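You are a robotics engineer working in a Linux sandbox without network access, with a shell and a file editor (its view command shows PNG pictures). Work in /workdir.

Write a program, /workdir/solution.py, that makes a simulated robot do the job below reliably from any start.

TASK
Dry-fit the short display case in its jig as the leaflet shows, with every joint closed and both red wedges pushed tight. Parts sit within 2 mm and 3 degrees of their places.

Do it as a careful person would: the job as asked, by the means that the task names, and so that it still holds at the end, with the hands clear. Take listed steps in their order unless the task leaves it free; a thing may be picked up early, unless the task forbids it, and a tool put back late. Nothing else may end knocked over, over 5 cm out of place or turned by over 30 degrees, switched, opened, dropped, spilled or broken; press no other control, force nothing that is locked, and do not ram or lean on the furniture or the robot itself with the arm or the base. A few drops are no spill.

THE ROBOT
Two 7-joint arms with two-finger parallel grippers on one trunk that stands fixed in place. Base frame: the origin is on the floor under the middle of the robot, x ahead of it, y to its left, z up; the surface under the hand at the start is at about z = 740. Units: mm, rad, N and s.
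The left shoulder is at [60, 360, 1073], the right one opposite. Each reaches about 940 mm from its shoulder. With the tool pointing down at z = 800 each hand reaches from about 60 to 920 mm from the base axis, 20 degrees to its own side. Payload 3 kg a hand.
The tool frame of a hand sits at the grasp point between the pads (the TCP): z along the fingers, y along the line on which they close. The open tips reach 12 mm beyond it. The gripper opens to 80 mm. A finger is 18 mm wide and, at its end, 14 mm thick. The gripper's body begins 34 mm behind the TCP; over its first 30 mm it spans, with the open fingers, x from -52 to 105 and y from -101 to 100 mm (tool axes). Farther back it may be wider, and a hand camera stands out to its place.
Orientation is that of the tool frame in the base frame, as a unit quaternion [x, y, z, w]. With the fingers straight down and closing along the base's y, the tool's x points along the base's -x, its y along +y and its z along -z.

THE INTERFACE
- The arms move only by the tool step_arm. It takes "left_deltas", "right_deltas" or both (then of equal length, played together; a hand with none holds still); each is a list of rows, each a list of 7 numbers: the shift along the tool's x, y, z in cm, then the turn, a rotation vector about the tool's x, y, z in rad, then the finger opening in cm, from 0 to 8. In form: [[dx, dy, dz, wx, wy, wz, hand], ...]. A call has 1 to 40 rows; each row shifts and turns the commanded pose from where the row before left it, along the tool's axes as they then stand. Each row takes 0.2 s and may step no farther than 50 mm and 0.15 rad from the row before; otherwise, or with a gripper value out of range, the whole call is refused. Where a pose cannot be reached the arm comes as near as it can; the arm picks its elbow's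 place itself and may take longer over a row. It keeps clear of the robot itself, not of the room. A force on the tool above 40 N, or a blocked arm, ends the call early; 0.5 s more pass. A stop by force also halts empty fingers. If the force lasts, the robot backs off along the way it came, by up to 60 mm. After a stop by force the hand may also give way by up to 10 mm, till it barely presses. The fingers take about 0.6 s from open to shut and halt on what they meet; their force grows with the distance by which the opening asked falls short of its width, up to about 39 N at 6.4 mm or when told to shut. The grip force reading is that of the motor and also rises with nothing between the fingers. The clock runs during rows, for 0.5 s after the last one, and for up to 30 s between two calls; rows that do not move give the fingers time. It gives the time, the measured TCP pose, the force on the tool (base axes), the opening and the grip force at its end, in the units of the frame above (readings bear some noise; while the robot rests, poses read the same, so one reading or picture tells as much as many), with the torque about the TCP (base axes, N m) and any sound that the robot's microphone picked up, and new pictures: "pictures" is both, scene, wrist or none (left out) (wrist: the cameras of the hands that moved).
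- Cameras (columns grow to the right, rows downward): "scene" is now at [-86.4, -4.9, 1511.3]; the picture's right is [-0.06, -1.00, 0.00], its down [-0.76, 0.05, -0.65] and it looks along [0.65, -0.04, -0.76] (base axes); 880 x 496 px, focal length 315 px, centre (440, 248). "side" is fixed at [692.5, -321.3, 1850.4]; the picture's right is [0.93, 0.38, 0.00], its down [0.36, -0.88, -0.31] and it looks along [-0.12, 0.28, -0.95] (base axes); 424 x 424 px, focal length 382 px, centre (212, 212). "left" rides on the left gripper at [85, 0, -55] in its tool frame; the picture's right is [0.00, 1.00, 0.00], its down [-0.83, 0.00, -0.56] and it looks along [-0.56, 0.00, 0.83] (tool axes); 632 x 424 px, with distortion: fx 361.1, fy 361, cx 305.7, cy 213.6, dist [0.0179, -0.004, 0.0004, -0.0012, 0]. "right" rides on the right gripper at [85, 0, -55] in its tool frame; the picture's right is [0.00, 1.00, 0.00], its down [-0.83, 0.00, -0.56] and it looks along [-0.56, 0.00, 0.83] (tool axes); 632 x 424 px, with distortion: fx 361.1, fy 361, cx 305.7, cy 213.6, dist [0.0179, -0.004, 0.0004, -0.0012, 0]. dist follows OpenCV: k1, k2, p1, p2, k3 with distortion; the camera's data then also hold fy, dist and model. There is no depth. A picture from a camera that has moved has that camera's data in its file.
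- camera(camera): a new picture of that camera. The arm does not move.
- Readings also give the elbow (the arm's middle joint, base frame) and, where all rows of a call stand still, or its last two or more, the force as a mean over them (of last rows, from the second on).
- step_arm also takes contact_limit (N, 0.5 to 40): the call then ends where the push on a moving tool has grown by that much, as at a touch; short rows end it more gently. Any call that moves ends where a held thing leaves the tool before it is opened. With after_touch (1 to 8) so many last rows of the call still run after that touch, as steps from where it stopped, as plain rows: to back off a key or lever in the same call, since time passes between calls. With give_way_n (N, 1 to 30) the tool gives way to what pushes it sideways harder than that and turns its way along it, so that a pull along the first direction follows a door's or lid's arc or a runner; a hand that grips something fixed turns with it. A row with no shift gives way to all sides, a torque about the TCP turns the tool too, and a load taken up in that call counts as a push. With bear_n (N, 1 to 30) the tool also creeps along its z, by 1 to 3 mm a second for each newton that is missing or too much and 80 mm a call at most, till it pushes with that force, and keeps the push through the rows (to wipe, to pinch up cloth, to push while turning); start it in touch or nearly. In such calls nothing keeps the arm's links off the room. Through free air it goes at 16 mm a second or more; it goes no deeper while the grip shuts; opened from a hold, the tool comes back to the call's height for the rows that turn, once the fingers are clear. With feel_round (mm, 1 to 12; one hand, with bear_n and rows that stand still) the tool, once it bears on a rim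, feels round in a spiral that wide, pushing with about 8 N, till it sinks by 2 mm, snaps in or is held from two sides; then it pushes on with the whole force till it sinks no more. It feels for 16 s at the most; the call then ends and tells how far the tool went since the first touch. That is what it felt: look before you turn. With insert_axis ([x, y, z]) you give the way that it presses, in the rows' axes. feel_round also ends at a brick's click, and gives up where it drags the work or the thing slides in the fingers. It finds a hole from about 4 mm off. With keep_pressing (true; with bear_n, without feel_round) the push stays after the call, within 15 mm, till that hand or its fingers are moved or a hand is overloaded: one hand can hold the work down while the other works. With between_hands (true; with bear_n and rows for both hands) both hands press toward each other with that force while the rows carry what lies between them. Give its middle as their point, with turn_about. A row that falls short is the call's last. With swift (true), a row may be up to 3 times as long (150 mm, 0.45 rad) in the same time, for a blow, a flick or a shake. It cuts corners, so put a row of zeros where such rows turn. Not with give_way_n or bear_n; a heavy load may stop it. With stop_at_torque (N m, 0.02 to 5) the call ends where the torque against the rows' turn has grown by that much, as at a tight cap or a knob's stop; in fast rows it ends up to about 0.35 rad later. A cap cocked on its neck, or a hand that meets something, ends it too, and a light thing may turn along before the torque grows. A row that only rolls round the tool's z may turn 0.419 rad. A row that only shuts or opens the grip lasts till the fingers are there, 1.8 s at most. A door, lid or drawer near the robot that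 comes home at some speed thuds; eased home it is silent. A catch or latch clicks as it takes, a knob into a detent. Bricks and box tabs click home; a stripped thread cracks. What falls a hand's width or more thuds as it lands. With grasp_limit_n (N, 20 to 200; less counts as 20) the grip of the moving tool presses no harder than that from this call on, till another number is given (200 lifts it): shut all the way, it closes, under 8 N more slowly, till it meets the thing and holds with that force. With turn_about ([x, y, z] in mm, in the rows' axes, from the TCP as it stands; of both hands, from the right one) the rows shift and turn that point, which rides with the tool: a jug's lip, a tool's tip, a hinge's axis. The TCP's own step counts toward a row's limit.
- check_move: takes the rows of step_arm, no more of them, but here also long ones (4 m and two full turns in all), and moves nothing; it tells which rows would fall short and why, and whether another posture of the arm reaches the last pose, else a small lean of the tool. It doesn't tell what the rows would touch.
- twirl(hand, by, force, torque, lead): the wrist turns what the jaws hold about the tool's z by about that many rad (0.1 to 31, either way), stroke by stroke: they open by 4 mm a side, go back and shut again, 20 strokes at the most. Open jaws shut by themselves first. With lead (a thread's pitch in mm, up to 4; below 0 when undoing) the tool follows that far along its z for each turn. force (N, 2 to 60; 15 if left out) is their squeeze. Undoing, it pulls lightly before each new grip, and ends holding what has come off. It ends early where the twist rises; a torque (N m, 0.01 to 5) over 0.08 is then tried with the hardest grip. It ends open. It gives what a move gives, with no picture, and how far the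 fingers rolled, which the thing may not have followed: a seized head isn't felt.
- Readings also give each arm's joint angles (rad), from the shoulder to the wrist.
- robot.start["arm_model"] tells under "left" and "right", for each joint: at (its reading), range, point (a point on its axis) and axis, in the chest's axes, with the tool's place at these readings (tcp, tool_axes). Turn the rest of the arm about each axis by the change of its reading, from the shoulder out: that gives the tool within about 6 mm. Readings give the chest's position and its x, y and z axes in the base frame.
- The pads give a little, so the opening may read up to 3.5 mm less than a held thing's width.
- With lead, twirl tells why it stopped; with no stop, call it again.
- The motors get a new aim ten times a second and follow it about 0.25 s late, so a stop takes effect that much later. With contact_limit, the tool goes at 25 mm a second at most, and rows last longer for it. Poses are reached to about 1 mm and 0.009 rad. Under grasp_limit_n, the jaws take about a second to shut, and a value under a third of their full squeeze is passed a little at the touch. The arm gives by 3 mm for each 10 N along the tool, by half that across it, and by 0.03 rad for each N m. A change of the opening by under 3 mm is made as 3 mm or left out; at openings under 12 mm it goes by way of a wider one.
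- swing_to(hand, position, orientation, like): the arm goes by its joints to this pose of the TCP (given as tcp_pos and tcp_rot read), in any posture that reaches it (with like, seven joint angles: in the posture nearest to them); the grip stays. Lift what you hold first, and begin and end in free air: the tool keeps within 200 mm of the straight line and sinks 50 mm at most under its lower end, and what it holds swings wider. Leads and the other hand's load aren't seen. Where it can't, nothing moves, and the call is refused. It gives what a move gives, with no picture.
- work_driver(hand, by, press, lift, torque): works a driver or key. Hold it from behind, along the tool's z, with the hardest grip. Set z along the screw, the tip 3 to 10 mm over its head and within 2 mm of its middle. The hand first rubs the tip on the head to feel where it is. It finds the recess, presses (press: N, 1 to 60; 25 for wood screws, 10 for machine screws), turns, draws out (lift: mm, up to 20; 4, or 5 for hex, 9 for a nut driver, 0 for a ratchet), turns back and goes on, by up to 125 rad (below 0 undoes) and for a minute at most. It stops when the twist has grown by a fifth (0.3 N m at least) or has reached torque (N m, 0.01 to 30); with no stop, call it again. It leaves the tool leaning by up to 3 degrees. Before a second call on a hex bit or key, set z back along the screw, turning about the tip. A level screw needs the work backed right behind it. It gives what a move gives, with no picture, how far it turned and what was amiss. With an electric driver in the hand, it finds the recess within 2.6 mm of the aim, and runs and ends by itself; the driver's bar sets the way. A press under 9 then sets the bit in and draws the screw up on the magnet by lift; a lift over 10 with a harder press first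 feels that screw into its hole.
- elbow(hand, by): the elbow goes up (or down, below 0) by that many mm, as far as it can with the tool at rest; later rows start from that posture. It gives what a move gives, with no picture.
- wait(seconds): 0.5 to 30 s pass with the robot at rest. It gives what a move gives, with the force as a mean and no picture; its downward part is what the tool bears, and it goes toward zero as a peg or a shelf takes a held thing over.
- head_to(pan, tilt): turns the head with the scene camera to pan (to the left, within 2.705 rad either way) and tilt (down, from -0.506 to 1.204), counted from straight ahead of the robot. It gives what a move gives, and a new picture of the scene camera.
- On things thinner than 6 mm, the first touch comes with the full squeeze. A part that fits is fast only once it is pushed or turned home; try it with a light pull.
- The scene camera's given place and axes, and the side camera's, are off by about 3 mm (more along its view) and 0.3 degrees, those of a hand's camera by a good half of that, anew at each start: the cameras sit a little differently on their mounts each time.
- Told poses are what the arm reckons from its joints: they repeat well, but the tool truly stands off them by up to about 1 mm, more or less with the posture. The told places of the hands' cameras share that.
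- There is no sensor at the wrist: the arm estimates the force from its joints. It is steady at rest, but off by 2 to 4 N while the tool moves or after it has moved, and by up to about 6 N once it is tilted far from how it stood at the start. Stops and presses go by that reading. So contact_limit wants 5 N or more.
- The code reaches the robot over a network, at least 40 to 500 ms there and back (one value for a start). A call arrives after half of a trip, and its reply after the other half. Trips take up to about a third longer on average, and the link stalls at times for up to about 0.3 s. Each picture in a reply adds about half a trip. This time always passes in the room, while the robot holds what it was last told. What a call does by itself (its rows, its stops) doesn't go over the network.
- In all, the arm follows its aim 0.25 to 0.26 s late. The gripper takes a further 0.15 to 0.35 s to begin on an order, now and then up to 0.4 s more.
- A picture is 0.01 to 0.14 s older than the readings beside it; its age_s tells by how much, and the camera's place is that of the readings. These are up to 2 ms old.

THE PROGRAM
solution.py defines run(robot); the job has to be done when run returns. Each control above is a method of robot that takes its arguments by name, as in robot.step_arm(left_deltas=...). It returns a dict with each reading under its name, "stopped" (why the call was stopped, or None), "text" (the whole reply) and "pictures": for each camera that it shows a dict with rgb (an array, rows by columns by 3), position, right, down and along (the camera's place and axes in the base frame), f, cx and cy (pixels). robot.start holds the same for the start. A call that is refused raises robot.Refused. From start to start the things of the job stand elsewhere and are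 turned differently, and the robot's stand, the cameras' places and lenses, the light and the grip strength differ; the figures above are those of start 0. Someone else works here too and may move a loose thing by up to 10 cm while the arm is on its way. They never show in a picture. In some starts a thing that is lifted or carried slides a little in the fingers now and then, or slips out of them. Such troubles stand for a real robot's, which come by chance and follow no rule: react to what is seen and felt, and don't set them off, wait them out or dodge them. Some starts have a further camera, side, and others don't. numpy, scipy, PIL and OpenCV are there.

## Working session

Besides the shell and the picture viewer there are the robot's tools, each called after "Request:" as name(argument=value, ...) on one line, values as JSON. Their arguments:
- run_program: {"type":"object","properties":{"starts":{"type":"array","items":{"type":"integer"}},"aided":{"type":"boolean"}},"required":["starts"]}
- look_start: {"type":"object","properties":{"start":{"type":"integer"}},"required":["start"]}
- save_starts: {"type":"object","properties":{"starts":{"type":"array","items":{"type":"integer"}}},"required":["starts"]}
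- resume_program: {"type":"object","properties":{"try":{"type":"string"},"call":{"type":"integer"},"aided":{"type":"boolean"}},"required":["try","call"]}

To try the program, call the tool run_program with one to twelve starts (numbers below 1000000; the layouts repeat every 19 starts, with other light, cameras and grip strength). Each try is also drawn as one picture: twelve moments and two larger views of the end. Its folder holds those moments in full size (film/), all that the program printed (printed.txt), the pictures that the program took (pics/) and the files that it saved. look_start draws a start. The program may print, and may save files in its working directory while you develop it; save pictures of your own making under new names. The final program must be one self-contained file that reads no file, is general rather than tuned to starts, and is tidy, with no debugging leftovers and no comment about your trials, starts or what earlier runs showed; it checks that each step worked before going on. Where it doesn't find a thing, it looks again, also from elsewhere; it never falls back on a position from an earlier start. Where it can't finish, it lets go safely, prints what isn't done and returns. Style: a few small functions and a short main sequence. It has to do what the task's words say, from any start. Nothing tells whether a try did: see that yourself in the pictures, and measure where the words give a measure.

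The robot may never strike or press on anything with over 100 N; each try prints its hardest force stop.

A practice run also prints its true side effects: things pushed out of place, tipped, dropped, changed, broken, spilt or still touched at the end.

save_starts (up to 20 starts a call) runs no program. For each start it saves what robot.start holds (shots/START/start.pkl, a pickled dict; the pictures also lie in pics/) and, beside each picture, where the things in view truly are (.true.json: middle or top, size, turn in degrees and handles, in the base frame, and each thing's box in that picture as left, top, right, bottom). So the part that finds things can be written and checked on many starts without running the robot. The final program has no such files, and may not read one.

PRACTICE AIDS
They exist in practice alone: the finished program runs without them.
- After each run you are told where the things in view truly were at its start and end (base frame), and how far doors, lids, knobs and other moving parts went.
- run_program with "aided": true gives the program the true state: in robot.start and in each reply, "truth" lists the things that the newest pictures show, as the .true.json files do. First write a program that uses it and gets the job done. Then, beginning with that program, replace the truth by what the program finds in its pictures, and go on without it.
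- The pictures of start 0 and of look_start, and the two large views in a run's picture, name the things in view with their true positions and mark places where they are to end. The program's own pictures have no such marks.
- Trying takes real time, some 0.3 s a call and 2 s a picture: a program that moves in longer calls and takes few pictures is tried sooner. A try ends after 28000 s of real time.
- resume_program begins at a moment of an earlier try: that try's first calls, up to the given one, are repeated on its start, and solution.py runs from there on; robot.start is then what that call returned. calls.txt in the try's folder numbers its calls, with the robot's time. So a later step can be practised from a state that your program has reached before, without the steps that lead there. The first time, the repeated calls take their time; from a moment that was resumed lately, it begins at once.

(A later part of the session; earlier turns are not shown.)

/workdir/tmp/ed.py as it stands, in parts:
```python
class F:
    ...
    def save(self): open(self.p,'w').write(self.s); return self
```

Request:
run_program(starts=[92,93,94,95,96,97,98,99,100,101,102,103])

```text
start 92: the program ran to its end; ended at 1254 s after 531 calls; force stops 0; side effects: none; picture: runs/036_start92/film.png
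truly, at the start (base frame, mm): grooved cherry side middle [685.0, 178.0, 766.0], turned -85.0 degrees; grooved cherry side middle [758.0, 151.0, 766.0], turned 89.0 degrees; cherry end piece middle [480.0, 384.0, 766.0], turned 89.0 degrees; red wedge middle [676.0, -222.0, 752.0], turned 162.0 degrees; cherry end piece middle [491.0, -59.0, 766.0], turned -89.0 degrees; red wedge middle [665.0, -106.0, 752.0], turned 175.0 degrees; walnut back board middle [528.0, 609.0, 759.0], turned -90.0 degrees; walnut back board middle [529.0, 531.0, 759.0], turned -90.0 degrees; walnut back board middle [529.0, 453.0, 759.0], turned -90.0 degrees; walnut back board middle [703.0, 610.0, 759.0], turned -90.0 degrees; walnut back board middle [704.0, 532.0, 759.0], turned -90.0 degrees; walnut back board middle [704.0, 454.0, 759.0], turned -90.0 degrees; short maple divider middle [498.0, -164.0, 769.0], turned -105.0 degrees; short maple divider middle [490.0, -193.0, 769.0], turned -105.0 degrees; short maple divider middle [483.0, -222.0, 769.0], turned -105.0 degrees; short maple divider middle [475.0, -251.0, 769.0], turned -105.0 degrees
truly, at the end (base frame, mm): grooved cherry side middle [612.0, 160.0, 778.0], turned -90.0 degrees; grooved cherry side middle [468.0, 160.0, 778.0], turned 90.0 degrees; cherry end piece middle [540.0, 312.0, 778.0], turned 90.0 degrees; red wedge middle [439.0, 75.0, 764.0], turned -90.0 degrees; cherry end piece middle [540.0, 8.0, 778.0], turned -90.0 degrees; red wedge middle [439.0, 275.0, 764.0], turned -90.0 degrees; walnut back board middle [540.0, 90.0, 761.0], turned -90.0 degrees; walnut back board middle [540.0, 185.0, 761.0], turned -90.0 degrees; walnut back board middle [541.0, 280.0, 761.0], turned -90.0 degrees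; walnut back board middle [540.0, 42.0, 761.0], turned -90.0 degrees; walnut back board middle [540.0, 137.0, 761.0], turned -90.0 degrees; walnut back board middle [541.0, 233.0, 761.0], turned -90.0 degrees; short maple divider middle [541.0, 268.0, 784.0], turned -90.0 degrees; short maple divider middle [541.0, 232.0, 784.0], turned 90.0 degrees; short maple divider middle [541.0, 196.0, 784.0], turned 90.0 degrees; short maple divider middle [540.0, 160.0, 784.0], turned 90.0 degrees

start 93: the program ran to its end; ended at 1357 s after 594 calls; force stops 0; side effects: none; picture: runs/036_start93/film.png
truly, at the start (base frame, mm): grooved cherry side middle [779.0, -10.0, 766.0], turned -95.0 degrees; grooved cherry side middle [829.0, -4.0, 766.0], turned 89.0 degrees; cherry end piece middle [741.0, 238.0, 766.0], turned -98.0 degrees; red wedge middle [828.0, -276.0, 752.0], turned -106.0 degrees; cherry end piece middle [617.0, -228.0, 766.0], turned -89.0 degrees; red wedge middle [748.0, -303.0, 752.0], turned -77.0 degrees; walnut back board middle [555.0, 474.0, 759.0], turned -79.0 degrees; walnut back board middle [571.0, 398.0, 759.0], turned -79.0 degrees; walnut back board middle [586.0, 321.0, 759.0], turned -79.0 degrees; walnut back board middle [727.0, 509.0, 759.0], turned -79.0 degrees; walnut back board middle [742.0, 432.0, 759.0], turned -79.0 degrees; walnut back board middle [758.0, 356.0, 759.0], turned -79.0 degrees; short maple divider middle [587.0, -274.0, 769.0], turned -92.0 degrees; short maple divider middle [587.0, -304.0, 769.0], turned -92.0 degrees; short maple divider middle [586.0, -334.0, 769.0], turned -92.0 degrees; short maple divider middle [585.0, -364.0, 769.0], turned -92.0 degrees
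truly, at the end (base frame, mm): grooved cherry side middle [712.0, 11.0, 778.0], turned -90.0 degrees; grooved cherry side middle [568.0, 11.0, 778.0], turned 90.0 degrees; cherry end piece middle [640.0, -141.0, 778.0], turned -90.0 degrees; red wedge middle [539.0, -74.0, 764.0], turned -90.0 degrees; cherry end piece middle [640.0, 163.0, 778.0], turned 90.0 degrees; red wedge middle [539.0, 125.0, 764.0], turned -90.0 degrees; walnut back board middle [640.0, -60.0, 761.0], turned -90.0 degrees; walnut back board middle [640.0, 35.0, 761.0], turned -90.0 degrees; walnut back board middle [640.0, 130.0, 761.0], turned -90.0 degrees; walnut back board middle [640.0, -108.0, 761.0], turned -90.0 degrees; walnut back board middle [640.0, -12.0, 761.0], turned -90.0 degrees; walnut back board middle [640.0, 83.0, 761.0], turned -90.0 degrees; short maple divider middle [640.0, 119.0, 784.0], turned -90.0 degrees; short maple divider middle [640.0, 83.0, 784.0], turned -90.0 degrees; short maple divider middle [641.0, 47.0, 784.0], turned -90.0 degrees; short maple divider middle [641.0, 11.0, 784.0], turned -90.0 degrees
Trouble: a part slipped out of the right hand.

start 94: the program ran to its end; ended at 1124 s after 525 calls; force stops 0; side effects: none; picture: runs/036_start94/film.png
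truly, at the start (base frame, mm): grooved cherry side middle [674.0, 161.0, 766.0], turned -98.0 degrees; grooved cherry side middle [734.0, 69.0, 766.0], turned 91.0 degrees; cherry end piece middle [534.0, 337.0, 766.0], turned 94.0 degrees; red wedge middle [770.0, -212.0, 752.0], turned 2.0 degrees; cherry end piece middle [563.0, -112.0, 766.0], turned -95.0 degrees; red wedge middle [545.0, -462.0, 752.0], turned 84.0 degrees; walnut back board middle [479.0, 609.0, 759.0], turned -92.0 degrees; walnut back board middle [476.0, 531.0, 759.0], turned -92.0 degrees; walnut back board middle [473.0, 453.0, 759.0], turned -92.0 degrees; walnut back board middle [653.0, 603.0, 759.0], turned -92.0 degrees; walnut back board middle [651.0, 525.0, 759.0], turned -92.0 degrees; walnut back board middle [648.0, 447.0, 759.0], turned -92.0 degrees; short maple divider middle [603.0, -186.0, 769.0], turned -79.0 degrees; short maple divider middle [608.0, -215.0, 769.0], turned -79.0 degrees; short maple divider middle [614.0, -245.0, 769.0], turned -79.0 degrees; short maple divider middle [619.0, -274.0, 769.0], turned -79.0 degrees
truly, at the end (base frame, mm): grooved cherry side middle [612.0, 111.0, 778.0], turned -90.0 degrees; grooved cherry side middle [468.0, 111.0, 778.0], turned 90.0 degrees; cherry end piece middle [540.0, 263.0, 778.0], turned 90.0 degrees; red wedge middle [439.0, 225.0, 764.0], turned -90.0 degrees; cherry end piece middle [540.0, -41.0, 778.0], turned -90.0 degrees; red wedge middle [439.0, 25.0, 764.0], turned -90.0 degrees; walnut back board middle [540.0, 40.0, 761.0], turned -90.0 degrees; walnut back board middle [540.0, 135.0, 761.0], turned -90.0 degrees; walnut back board middle [541.0, 231.0, 761.0], turned -90.0 degrees; walnut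 back board middle [540.0, -8.0, 761.0], turned -90.0 degrees; walnut back board middle [540.0, 88.0, 761.0], turned -90.0 degrees; walnut back board middle [540.0, 183.0, 761.0], turned -90.0 degrees; short maple divider middle [540.0, 219.0, 784.0], turned -90.0 degrees; short maple divider middle [541.0, 183.0, 784.0], turned -90.0 degrees; short maple divider middle [540.0, 147.0, 784.0], turned -90.0 degrees; short maple divider middle [541.0, 111.0, 784.0], turned -90.0 degrees

start 95: the program ran to its end; ended at 1736 s after 709 calls; force stops 0; side effects: none; picture: runs/036_start95/film.png
truly, at the start (base frame, mm): grooved cherry side middle [683.0, 10.0, 766.0], turned -90.0 degrees; grooved cherry side middle [730.0, 99.0, 766.0], turned 91.0 degrees; cherry end piece middle [494.0, 235.0, 766.0], turned 88.0 degrees; red wedge middle [684.0, -254.0, 752.0], turned 79.0 degrees; cherry end piece middle [521.0, -242.0, 766.0], turned -95.0 degrees; red wedge middle [743.0, -370.0, 752.0], turned 157.0 degrees; walnut back board middle [552.0, 496.0, 759.0], turned -98.0 degrees; walnut back board middle [541.0, 419.0, 759.0], turned -98.0 degrees; walnut back board middle [530.0, 342.0, 759.0], turned -98.0 degrees; walnut back board middle [725.0, 472.0, 759.0], turned -98.0 degrees; walnut back board middle [714.0, 395.0, 759.0], turned -98.0 degrees; walnut back board middle [703.0, 318.0, 759.0], turned -98.0 degrees; short maple divider middle [521.0, -304.0, 769.0], turned -99.0 degrees; short maple divider middle [516.0, -334.0, 769.0], turned -99.0 degrees; short maple divider middle [512.0, -363.0, 769.0], turned -99.0 degrees; short maple divider middle [507.0, -393.0, 769.0], turned -99.0 degrees
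truly, at the end (base frame, mm): grooved cherry side middle [612.0, 11.0, 778.0], turned -90.0 degrees; grooved cherry side middle [468.0, 11.0, 778.0], turned 90.0 degrees; cherry end piece middle [540.0, 163.0, 778.0], turned 90.0 degrees; red wedge middle [439.0, -74.0, 764.0], turned -90.0 degrees; cherry end piece middle [540.0, -141.0, 778.0], turned -90.0 degrees; red wedge middle [439.0, 125.0, 764.0], turned -90.0 degrees; walnut back board middle [540.0, -61.0, 761.0], turned -90.0 degrees; walnut back board middle [540.0, 35.0, 761.0], turned -90.0 degrees; walnut back board middle [541.0, 130.0, 761.0], turned -90.0 degrees; walnut back board middle [540.0, -108.0, 761.0], turned -90.0 degrees; walnut back board middle [540.0, -13.0, 761.0], turned -90.0 degrees; walnut back board middle [540.0, 82.0, 761.0], turned -90.0 degrees; short maple divider middle [541.0, 119.0, 784.0], turned -90.0 degrees; short maple divider middle [541.0, 83.0, 784.0], turned -90.0 degrees; short maple divider middle [541.0, 47.0, 784.0], turned -90.0 degrees; short maple divider middle [540.0, 10.0, 784.0], turned -90.0 degrees
Trouble: a part slipped out of the left hand.
Trouble: a part slipped out of the left hand.
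Trouble: a part slipped out of the right hand.

start 96: the program ran to its end; ended at 1617 s after 676 calls; force stops 0; side effects: none; picture: runs/036_start96/film.png
truly, at the start (base frame, mm): grooved cherry side middle [695.0, 129.0, 766.0], turned -81.0 degrees; grooved cherry side middle [735.0, -268.0, 766.0], turned -84.0 degrees; cherry end piece middle [515.0, 284.0, 766.0], turned 95.0 degrees; red wedge middle [389.0, -248.0, 752.0], turned 90.0 degrees; cherry end piece middle [466.0, -155.0, 766.0], turned -89.0 degrees; red wedge middle [619.0, -307.0, 752.0], turned 100.0 degrees; walnut back board middle [513.0, 540.0, 759.0], turned -97.0 degrees; walnut back board middle [504.0, 463.0, 759.0], turned -97.0 degrees; walnut back board middle [495.0, 385.0, 759.0], turned -97.0 degrees; walnut back board middle [687.0, 520.0, 759.0], turned -97.0 degrees; walnut back board middle [678.0, 443.0, 759.0], turned -97.0 degrees; walnut back board middle [669.0, 365.0, 759.0], turned -97.0 degrees; short maple divider middle [508.0, -213.0, 769.0], turned -91.0 degrees; short maple divider middle [507.0, -243.0, 769.0], turned -91.0 degrees; short maple divider middle [507.0, -273.0, 769.0], turned -91.0 degrees; short maple divider middle [507.0, -303.0, 769.0], turned -91.0 degrees
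truly, at the end (base frame, mm): grooved cherry side middle [612.0, 61.0, 778.0], turned -90.0 degrees; grooved cherry side middle [468.0, 61.0, 778.0], turned 90.0 degrees; cherry end piece middle [540.0, 213.0, 778.0], turned 90.0 degrees; red wedge middle [439.0, -25.0, 764.0], turned -90.0 degrees; cherry end piece middle [540.0, -91.0, 778.0], turned -90.0 degrees; red wedge middle [439.0, 175.0, 764.0], turned -90.0 degrees; walnut back board middle [541.0, -11.0, 761.0], turned -90.0 degrees; walnut back board middle [541.0, 85.0, 761.0], turned -90.0 degrees; walnut back board middle [541.0, 180.0, 761.0], turned -90.0 degrees; walnut back board middle [541.0, -58.0, 761.0], turned -90.0 degrees; walnut back board middle [541.0, 37.0, 761.0], turned -90.0 degrees; walnut back board middle [541.0, 133.0, 761.0], turned -90.0 degrees; short maple divider middle [540.0, 169.0, 784.0], turned -90.0 degrees; short maple divider middle [540.0, 132.0, 784.0], turned 90.0 degrees; short maple divider middle [541.0, 97.0, 784.0], turned -90.0 degrees; short maple divider middle [540.0, 61.0, 784.0], turned -90.0 degrees
Trouble: the wedge did not come down where it should.
Trouble: a divider does not go into its housings.

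start 97: the program ran to its end; ended at 1347 s after 617 calls; force stops 0; side effects: none; picture: runs/036_start97/film.png
truly, at the start (base frame, mm): grooved cherry side middle [792.0, 79.0, 766.0], turned -89.0 degrees; grooved cherry side middle [841.0, 48.0, 766.0], turned 92.0 degrees; cherry end piece middle [703.0, 310.0, 766.0], turned 74.0 degrees; red wedge middle [911.0, -172.0, 752.0], turned -53.0 degrees; cherry end piece middle [645.0, -189.0, 766.0], turned -87.0 degrees; red wedge middle [719.0, -397.0, 752.0], turned 123.0 degrees; walnut back board middle [584.0, 552.0, 759.0], turned -92.0 degrees; walnut back board middle [582.0, 474.0, 759.0], turned -92.0 degrees; walnut back board middle [579.0, 396.0, 759.0], turned -92.0 degrees; walnut back board middle [759.0, 546.0, 759.0], turned -92.0 degrees; walnut back board middle [757.0, 468.0, 759.0], turned -92.0 degrees; walnut back board middle [754.0, 390.0, 759.0], turned -92.0 degrees; short maple divider middle [537.0, -233.0, 769.0], turned -91.0 degrees; short maple divider middle [536.0, -263.0, 769.0], turned -91.0 degrees; short maple divider middle [536.0, -293.0, 769.0], turned -91.0 degrees; short maple divider middle [535.0, -323.0, 769.0], turned -91.0 degrees
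truly, at the end (base frame, mm): grooved cherry side middle [712.0, 61.0, 778.0], turned -90.0 degrees; grooved cherry side middle [568.0, 61.0, 778.0], turned 90.0 degrees; cherry end piece middle [640.0, 213.0, 778.0], turned 90.0 degrees; red wedge middle [539.0, -25.0, 764.0], turned -90.0 degrees; cherry end piece middle [640.0, -91.0, 778.0], turned -90.0 degrees; red wedge middle [539.0, 175.0, 764.0], turned -90.0 degrees; walnut back board middle [640.0, -11.0, 761.0], turned -90.0 degrees; walnut back board middle [640.0, 85.0, 761.0], turned -90.0 degrees; walnut back board middle [640.0, 180.0, 761.0], turned -90.0 degrees; walnut back board middle [640.0, -58.0, 761.0], turned -90.0 degrees; walnut back board middle [640.0, 37.0, 761.0], turned -90.0 degrees; walnut back board middle [640.0, 132.0, 761.0], turned -90.0 degrees; short maple divider middle [641.0, 169.0, 784.0], turned 90.0 degrees; short maple divider middle [640.0, 133.0, 784.0], turned -90.0 degrees; short maple divider middle [640.0, 97.0, 784.0], turned -90.0 degrees; short maple divider middle [641.0, 61.0, 784.0], turned -90.0 degrees
Trouble: the divider did not come down where it should.

start 98: the program ran to its end; ended at 1946 s after 827 calls; force stops 0; side effects: none; picture: runs/036_start98/film.png
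truly, at the start (base frame, mm): grooved cherry side middle [676.0, 80.0, 766.0], turned 98.0 degrees; grooved cherry side middle [759.0, 163.0, 766.0], turned 96.0 degrees; cherry end piece middle [601.0, 347.0, 766.0], turned -114.0 degrees; red wedge middle [765.0, -160.0, 752.0], turned -29.0 degrees; cherry end piece middle [509.0, -118.0, 766.0], turned -85.0 degrees; red wedge middle [678.0, -279.0, 752.0], turned 32.0 degrees; walnut back board middle [493.0, 597.0, 759.0], turned -82.0 degrees; walnut back board middle [503.0, 519.0, 759.0], turned -82.0 degrees; walnut back board middle [514.0, 442.0, 759.0], turned -82.0 degrees; walnut back board middle [667.0, 620.0, 759.0], turned -82.0 degrees; walnut back board middle [677.0, 543.0, 759.0], turned -82.0 degrees; walnut back board middle [687.0, 465.0, 759.0], turned -82.0 degrees; short maple divider middle [521.0, -177.0, 769.0], turned -80.0 degrees; short maple divider middle [526.0, -206.0, 769.0], turned -80.0 degrees; short maple divider middle [531.0, -236.0, 769.0], turned -80.0 degrees; short maple divider middle [536.0, -265.0, 769.0], turned -80.0 degrees
truly, at the end (base frame, mm): grooved cherry side middle [468.0, 110.0, 778.0], turned 90.0 degrees; grooved cherry side middle [612.0, 110.0, 778.0], turned -90.0 degrees; cherry end piece middle [540.0, -42.0, 778.0], turned -90.0 degrees; red wedge middle [439.0, 224.0, 764.0], turned -90.0 degrees; cherry end piece middle [540.0, 262.0, 778.0], turned 90.0 degrees; red wedge middle [439.0, 25.0, 764.0], turned -90.0 degrees; walnut back board middle [540.0, 39.0, 761.0], turned -90.0 degrees; walnut back board middle [541.0, 135.0, 761.0], turned -90.0 degrees; walnut back board middle [541.0, 230.0, 761.0], turned -90.0 degrees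; walnut back board middle [540.0, -9.0, 761.0], turned -90.0 degrees; walnut back board middle [541.0, 87.0, 761.0], turned -90.0 degrees; walnut back board middle [540.0, 182.0, 761.0], turned -90.0 degrees; short maple divider middle [541.0, 219.0, 784.0], turned -90.0 degrees; short maple divider middle [541.0, 183.0, 784.0], turned -90.0 degrees; short maple divider middle [541.0, 147.0, 784.0], turned -90.0 degrees; short maple divider middle [540.0, 111.0, 784.0], turned -90.0 degrees
Trouble: a part slipped out of the left hand.
Trouble: a part slipped out of the left hand.
Trouble: a part slipped out of the left hand.
Trouble: a part slipped out of the right hand.
Trouble: a part slipped out of the right hand.

start 99: the program ran to its end; ended at 1450 s after 605 calls; force stops 0; side effects: none; picture: runs/036_start99/film.png
truly, at the start (base frame, mm): grooved cherry side middle [683.0, 18.0, 766.0], turned -88.0 degrees; grooved cherry side middle [738.0, 110.0, 766.0], turned 84.0 degrees; cherry end piece middle [458.0, 245.0, 766.0], turned 97.0 degrees; red wedge middle [787.0, -302.0, 752.0], turned -100.0 degrees; cherry end piece middle [545.0, -228.0, 766.0], turned -90.0 degrees; red wedge middle [684.0, -226.0, 752.0], turned 66.0 degrees; walnut back board middle [535.0, 499.0, 759.0], turned -94.0 degrees; walnut back board middle [530.0, 421.0, 759.0], turned -94.0 degrees; walnut back board middle [524.0, 343.0, 759.0], turned -94.0 degrees; walnut back board middle [710.0, 487.0, 759.0], turned -94.0 degrees; walnut back board middle [704.0, 409.0, 759.0], turned -94.0 degrees; walnut back board middle [699.0, 331.0, 759.0], turned -94.0 degrees; short maple divider middle [550.0, -294.0, 769.0], turned -106.0 degrees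; short maple divider middle [542.0, -323.0, 769.0], turned -106.0 degrees; short maple divider middle [534.0, -352.0, 769.0], turned -106.0 degrees; short maple divider middle [526.0, -381.0, 769.0], turned -106.0 degrees
truly, at the end (base frame, mm): grooved cherry side middle [612.0, 11.0, 778.0], turned -90.0 degrees; grooved cherry side middle [468.0, 11.0, 778.0], turned 90.0 degrees; cherry end piece middle [540.0, 163.0, 778.0], turned 90.0 degrees; red wedge middle [439.0, 125.0, 764.0], turned -90.0 degrees; cherry end piece middle [540.0, -141.0, 778.0], turned -90.0 degrees; red wedge middle [439.0, -75.0, 764.0], turned -90.0 degrees; walnut back board middle [540.0, -61.0, 761.0], turned -90.0 degrees; walnut back board middle [540.0, 35.0, 761.0], turned -90.0 degrees; walnut back board middle [540.0, 130.0, 761.0], turned -90.0 degrees; walnut back board middle [540.0, -109.0, 761.0], turned -90.0 degrees; walnut back board middle [540.0, -13.0, 761.0], turned -90.0 degrees; walnut back board middle [540.0, 82.0, 761.0], turned -90.0 degrees; short maple divider middle [541.0, 119.0, 784.0], turned -90.0 degrees; short maple divider middle [541.0, 83.0, 784.0], turned -90.0 degrees; short maple divider middle [541.0, 46.0, 784.0], turned -90.0 degrees; short maple divider middle [541.0, 11.0, 784.0], turned -90.0 degrees
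Trouble: a divider does not go into its housings.

start 100: the program ran to its end; ended at 1926 s after 744 calls; force stops 0; side effects: none; picture: runs/036_start100/film.png
truly, at the start (base frame, mm): grooved cherry side middle [722.0, 77.0, 766.0], turned -89.0 degrees; grooved cherry side middle [791.0, 166.0, 766.0], turned 103.0 degrees; cherry end piece middle [632.0, 290.0, 766.0], turned 94.0 degrees; red wedge middle [807.0, -120.0, 752.0], turned 72.0 degrees; cherry end piece middle [798.0, -352.0, 766.0], turned -86.0 degrees; red wedge middle [729.0, -251.0, 752.0], turned 116.0 degrees; walnut back board middle [511.0, 539.0, 759.0], turned -91.0 degrees; walnut back board middle [510.0, 461.0, 759.0], turned -91.0 degrees; walnut back board middle [509.0, 383.0, 759.0], turned -91.0 degrees; walnut back board middle [686.0, 536.0, 759.0], turned -91.0 degrees; walnut back board middle [685.0, 458.0, 759.0], turned -91.0 degrees; walnut back board middle [684.0, 380.0, 759.0], turned -91.0 degrees; short maple divider middle [565.0, -224.0, 769.0], turned -107.0 degrees; short maple divider middle [557.0, -253.0, 769.0], turned -107.0 degrees; short maple divider middle [548.0, -281.0, 769.0], turned -107.0 degrees; short maple divider middle [540.0, -310.0, 769.0], turned -107.0 degrees
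truly, at the end (base frame, mm): grooved cherry side middle [662.0, 61.0, 778.0], turned -90.0 degrees; grooved cherry side middle [518.0, 61.0, 778.0], turned 90.0 degrees; cherry end piece middle [590.0, 213.0, 778.0], turned 90.0 degrees; red wedge middle [489.0, -24.0, 764.0], turned -90.0 degrees; cherry end piece middle [590.0, -91.0, 778.0], turned -90.0 degrees; red wedge middle [489.0, 175.0, 764.0], turned -90.0 degrees; walnut back board middle [590.0, -59.0, 761.0], turned 90.0 degrees; walnut back board middle [590.0, 85.0, 761.0], turned -90.0 degrees; walnut back board middle [591.0, 181.0, 761.0], turned -90.0 degrees; walnut back board middle [590.0, -10.0, 761.0], turned -90.0 degrees; walnut back board middle [590.0, 38.0, 761.0], turned -90.0 degrees; walnut back board middle [590.0, 133.0, 761.0], turned -90.0 degrees; short maple divider middle [590.0, 169.0, 784.0], turned -90.0 degrees; short maple divider middle [591.0, 133.0, 784.0], turned -90.0 degrees; short maple divider middle [591.0, 97.0, 784.0], turned -90.0 degrees; short maple divider middle [590.0, 61.0, 784.0], turned -90.0 degrees
Trouble: a part slipped out of the left hand.
Trouble: a part slipped out of the right hand.

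start 101: the program ran to its end; ended at 1621 s after 607 calls; force stops 0; side effects: none; picture: runs/036_start101/film.png
truly, at the start (base frame, mm): grooved cherry side middle [692.0, 134.0, 766.0], turned -82.0 degrees; grooved cherry side middle [761.0, 40.0, 766.0], turned -88.0 degrees; cherry end piece middle [630.0, 677.0, 766.0], turned 100.0 degrees; red wedge middle [659.0, -105.0, 752.0], turned 33.0 degrees; cherry end piece middle [511.0, -152.0, 766.0], turned -103.0 degrees; red wedge middle [766.0, -238.0, 752.0], turned 7.0 degrees; walnut back board middle [548.0, 528.0, 759.0], turned -84.0 degrees; walnut back board middle [556.0, 450.0, 759.0], turned -84.0 degrees; walnut back board middle [565.0, 373.0, 759.0], turned -84.0 degrees; walnut back board middle [722.0, 546.0, 759.0], turned -84.0 degrees; walnut back board middle [730.0, 469.0, 759.0], turned -84.0 degrees; walnut back board middle [739.0, 391.0, 759.0], turned -84.0 degrees; short maple divider middle [561.0, -225.0, 769.0], turned -80.0 degrees; short maple divider middle [566.0, -254.0, 769.0], turned -80.0 degrees; short maple divider middle [571.0, -284.0, 769.0], turned -80.0 degrees; short maple divider middle [576.0, -314.0, 769.0], turned -80.0 degrees
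truly, at the end (base frame, mm): grooved cherry side middle [612.0, 110.0, 778.0], turned -90.0 degrees; grooved cherry side middle [468.0, 110.0, 778.0], turned 90.0 degrees; cherry end piece middle [540.0, -42.0, 778.0], turned -90.0 degrees; red wedge middle [439.0, 26.0, 764.0], turned -90.0 degrees; cherry end piece middle [540.0, 262.0, 778.0], turned 90.0 degrees; red wedge middle [439.0, 225.0, 764.0], turned -90.0 degrees; walnut back board middle [541.0, 87.0, 761.0], turned -90.0 degrees; walnut back board middle [541.0, 230.0, 761.0], turned -90.0 degrees; walnut back board middle [541.0, -8.0, 761.0], turned 90.0 degrees; walnut back board middle [541.0, 39.0, 761.0], turned -90.0 degrees; walnut back board middle [541.0, 135.0, 761.0], turned -90.0 degrees; walnut back board middle [541.0, 182.0, 761.0], turned -90.0 degrees; short maple divider middle [541.0, 219.0, 784.0], turned -90.0 degrees; short maple divider middle [541.0, 183.0, 784.0], turned -90.0 degrees; short maple divider middle [541.0, 147.0, 784.0], turned -90.0 degrees; short maple divider middle [540.0, 110.0, 784.0], turned -90.0 degrees
Trouble: the wedge was not between the fingers.

start 102: the program ran to its end; ended at 1284 s after 529 calls; force stops 0; side effects: none; picture: runs/036_start102/film.png
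truly, at the start (base frame, mm): grooved cherry side middle [630.0, 100.0, 766.0], turned -87.0 degrees; grooved cherry side middle [692.0, 68.0, 766.0], turned 93.0 degrees; cherry end piece middle [472.0, 344.0, 766.0], turned 85.0 degrees; red wedge middle [635.0, -169.0, 752.0], turned 29.0 degrees; cherry end piece middle [562.0, -369.0, 766.0], turned -177.0 degrees; red wedge middle [727.0, -297.0, 752.0], turned 142.0 degrees; walnut back board middle [503.0, 584.0, 759.0], turned -83.0 degrees; walnut back board middle [513.0, 506.0, 759.0], turned -83.0 degrees; walnut back board middle [523.0, 429.0, 759.0], turned -83.0 degrees; walnut back board middle [677.0, 605.0, 759.0], turned -83.0 degrees; walnut back board middle [687.0, 528.0, 759.0], turned -83.0 degrees; walnut back board middle [696.0, 451.0, 759.0], turned -83.0 degrees; short maple divider middle [435.0, -142.0, 769.0], turned -83.0 degrees; short maple divider middle [439.0, -172.0, 769.0], turned -83.0 degrees; short maple divider middle [443.0, -202.0, 769.0], turned -83.0 degrees; short maple divider middle [447.0, -232.0, 769.0], turned -83.0 degrees
truly, at the end (base frame, mm): grooved cherry side middle [562.0, 111.0, 778.0], turned -90.0 degrees; grooved cherry side middle [418.0, 111.0, 778.0], turned 90.0 degrees; cherry end piece middle [490.0, 263.0, 778.0], turned 90.0 degrees; red wedge middle [389.0, 25.0, 764.0], turned -90.0 degrees; cherry end piece middle [490.0, -42.0, 778.0], turned -90.0 degrees; red wedge middle [389.0, 225.0, 764.0], turned -90.0 degrees; walnut back board middle [490.0, 39.0, 761.0], turned -90.0 degrees; walnut back board middle [491.0, 182.0, 761.0], turned -90.0 degrees; walnut back board middle [491.0, 230.0, 761.0], turned -90.0 degrees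; walnut back board middle [490.0, -8.0, 761.0], turned -90.0 degrees; walnut back board middle [491.0, 87.0, 761.0], turned -90.0 degrees; walnut back board middle [490.0, 135.0, 761.0], turned -90.0 degrees; short maple divider middle [491.0, 219.0, 784.0], turned -90.0 degrees; short maple divider middle [491.0, 182.0, 784.0], turned 90.0 degrees; short maple divider middle [491.0, 146.0, 784.0], turned 90.0 degrees; short maple divider middle [491.0, 110.0, 784.0], turned 90.0 degrees

start 103: the program ran to its end; ended at 1200 s after 534 calls; force stops 0; side effects: none; picture: runs/036_start103/film.png
truly, at the start (base frame, mm): grooved cherry side middle [644.0, 87.0, 766.0], turned -89.0 degrees; grooved cherry side middle [681.0, 140.0, 766.0], turned 91.0 degrees; cherry end piece middle [518.0, 656.0, 766.0], turned -81.0 degrees; red wedge middle [730.0, -168.0, 752.0], turned -129.0 degrees; cherry end piece middle [473.0, -150.0, 766.0], turned -95.0 degrees; red wedge middle [598.0, -408.0, 752.0], turned -25.0 degrees; walnut back board middle [494.0, 541.0, 759.0], turned -89.0 degrees; walnut back board middle [495.0, 463.0, 759.0], turned -89.0 degrees; walnut back board middle [496.0, 385.0, 759.0], turned -89.0 degrees; walnut back board middle [669.0, 542.0, 759.0], turned -89.0 degrees; walnut back board middle [670.0, 464.0, 759.0], turned -89.0 degrees; walnut back board middle [671.0, 386.0, 759.0], turned -89.0 degrees; short maple divider middle [450.0, -224.0, 769.0], turned -89.0 degrees; short maple divider middle [450.0, -254.0, 769.0], turned -89.0 degrees; short maple divider middle [451.0, -284.0, 769.0], turned -89.0 degrees; short maple divider middle [451.0, -314.0, 769.0], turned -89.0 degrees
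truly, at the end (base frame, mm): grooved cherry side middle [562.0, 111.0, 778.0], turned -90.0 degrees; grooved cherry side middle [418.0, 111.0, 778.0], turned 90.0 degrees; cherry end piece middle [490.0, -41.0, 778.0], turned -90.0 degrees; red wedge middle [389.0, 225.0, 764.0], turned -90.0 degrees; cherry end piece middle [490.0, 263.0, 778.0], turned 90.0 degrees; red wedge middle [389.0, 25.0, 764.0], turned -90.0 degrees; walnut back board middle [491.0, 40.0, 761.0], turned -90.0 degrees; walnut back board middle [490.0, 183.0, 761.0], turned -90.0 degrees; walnut back board middle [491.0, 230.0, 761.0], turned -90.0 degrees; walnut back board middle [491.0, -9.0, 761.0], turned -90.0 degrees; walnut back board middle [491.0, 87.0, 761.0], turned -90.0 degrees; walnut back board middle [491.0, 135.0, 761.0], turned -90.0 degrees; short maple divider middle [491.0, 219.0, 784.0], turned 90.0 degrees; short maple divider middle [491.0, 182.0, 784.0], turned 90.0 degrees; short maple divider middle [491.0, 146.0, 784.0], turned 90.0 degrees; short maple divider middle [491.0, 111.0, 784.0], turned -90.0 degrees
```

```bash
cd /workdir && ls runs/036_start98 runs/036_start98/film | head -40; python -c "
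from PIL import Image
im=Image.open('runs/036_start98/film.png'); print(im.size)"; for s in $(seq 92 103); do echo "== $s: $(tail -1 runs/036_start$s/printed.txt | cut -c1-150)"; done
```

```text
runs/036_start98:
calls.txt
film
film.png
log.txt
looks.pkl
pics
printed.txt
solution.py

runs/036_start98/film:
00_0s.png
01_35s.png
02_139s.png
03_199s.png
04_317s.png
05_441s.png
06_689s.png
07_956s.png
08_1207s.png
09_1410s.png
10_1735s.png
11_1946s.png
(1280, 1000)
== 92: 
== 93: Trouble: a part slipped out of the right hand.
== 94: 
== 95: Trouble: a part slipped out of the right hand.
== 96: Trouble: a divider does not go into its housings.
== 97: Trouble: the divider did not come down where it should.
== 98: Trouble: a part slipped out of the right hand.
== 99: Trouble: a divider does not go into its housings.
== 100: Trouble: a part slipped out of the right hand.
== 101: Trouble: the wedge was not between the fingers.
== 102: 
== 103: 
```

View /workdir/runs/036_start98/film.png

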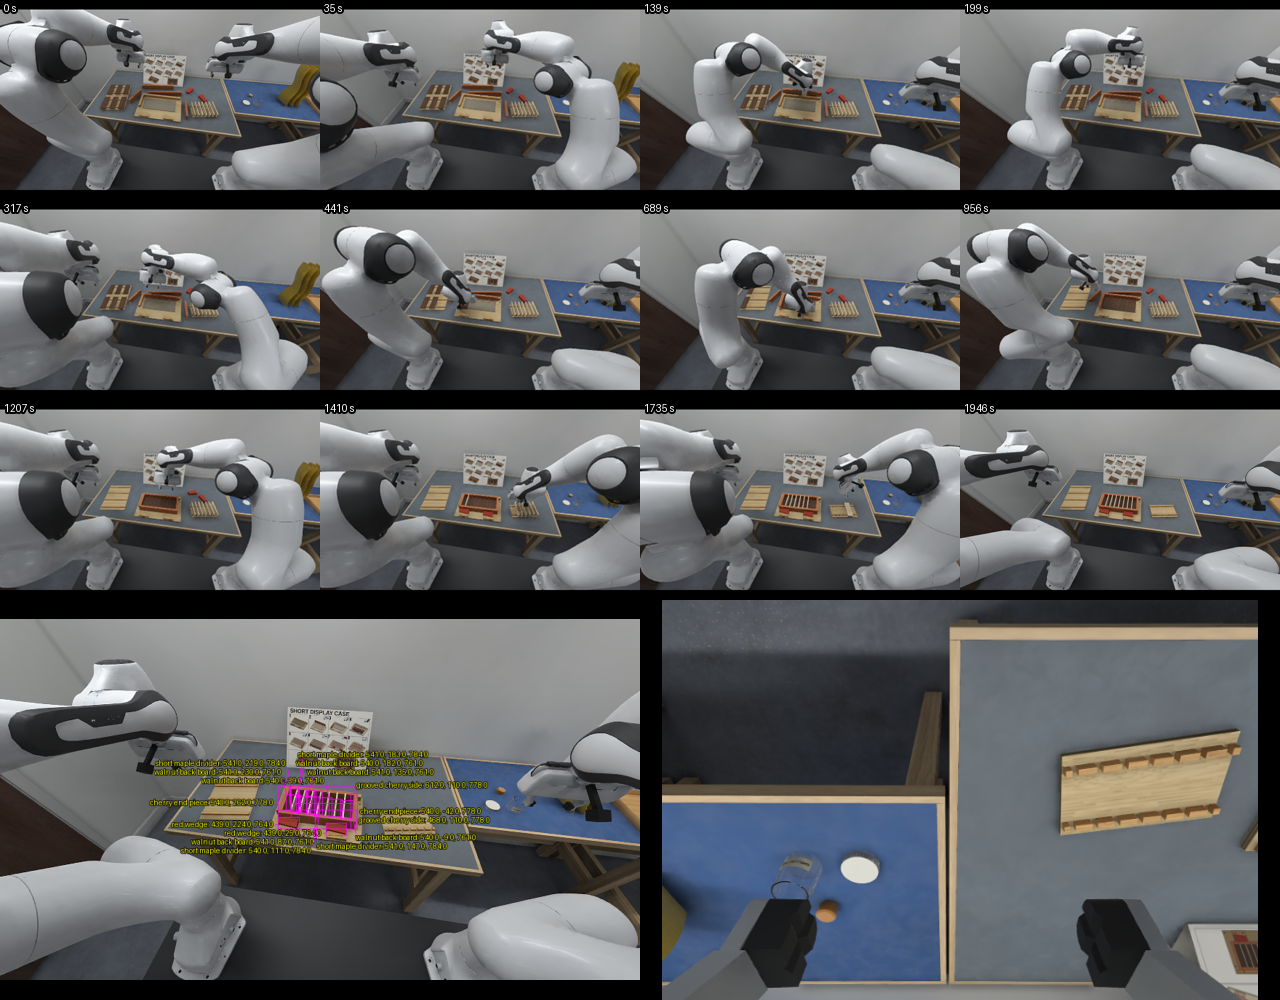

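```bash
cd /workdir && ls runs/036_start98/pics | tail -8; python -c "
from PIL import Image
print(Image.open('runs/036_start98/film/11_1946s.png').size)"
cat > tmp/ends.py <<'EOF'
import sys, glob
from PIL import Image, ImageDraw
runs = sorted(glob.glob('runs/%s_start*' % sys.argv[1]), key=lambda r: int(r.split('start')[1]))
W, H = 420, 282
out = Image.new('RGB', (W * 4, H * ((len(runs) + 3) // 4)))
for i, r in enumerate(runs):
    pics = sorted(p for p in glob.glob(r + '/pics/*.png') if 'left' in p or 'right' in p)
    im = Image.open(pics[-1]).convert('RGB').resize((W, H), Image.LANCZOS)
    ImageDraw.Draw(im).text((4, 4), r.split('start')[1] + ' ' + pics[-1].split('/')[-1], fill=(255, 255, 0))
    out.paste(im, (i % 4 * W, i // 4 * H))
out.save('tmp/a.png')
EOF
python tmp/ends.py 036
```

```text
874_right.json
874_right.png
879_right.json
879_right.png
881_right.json
881_right.png
884_right.json
884_right.png
(640, 400)
```

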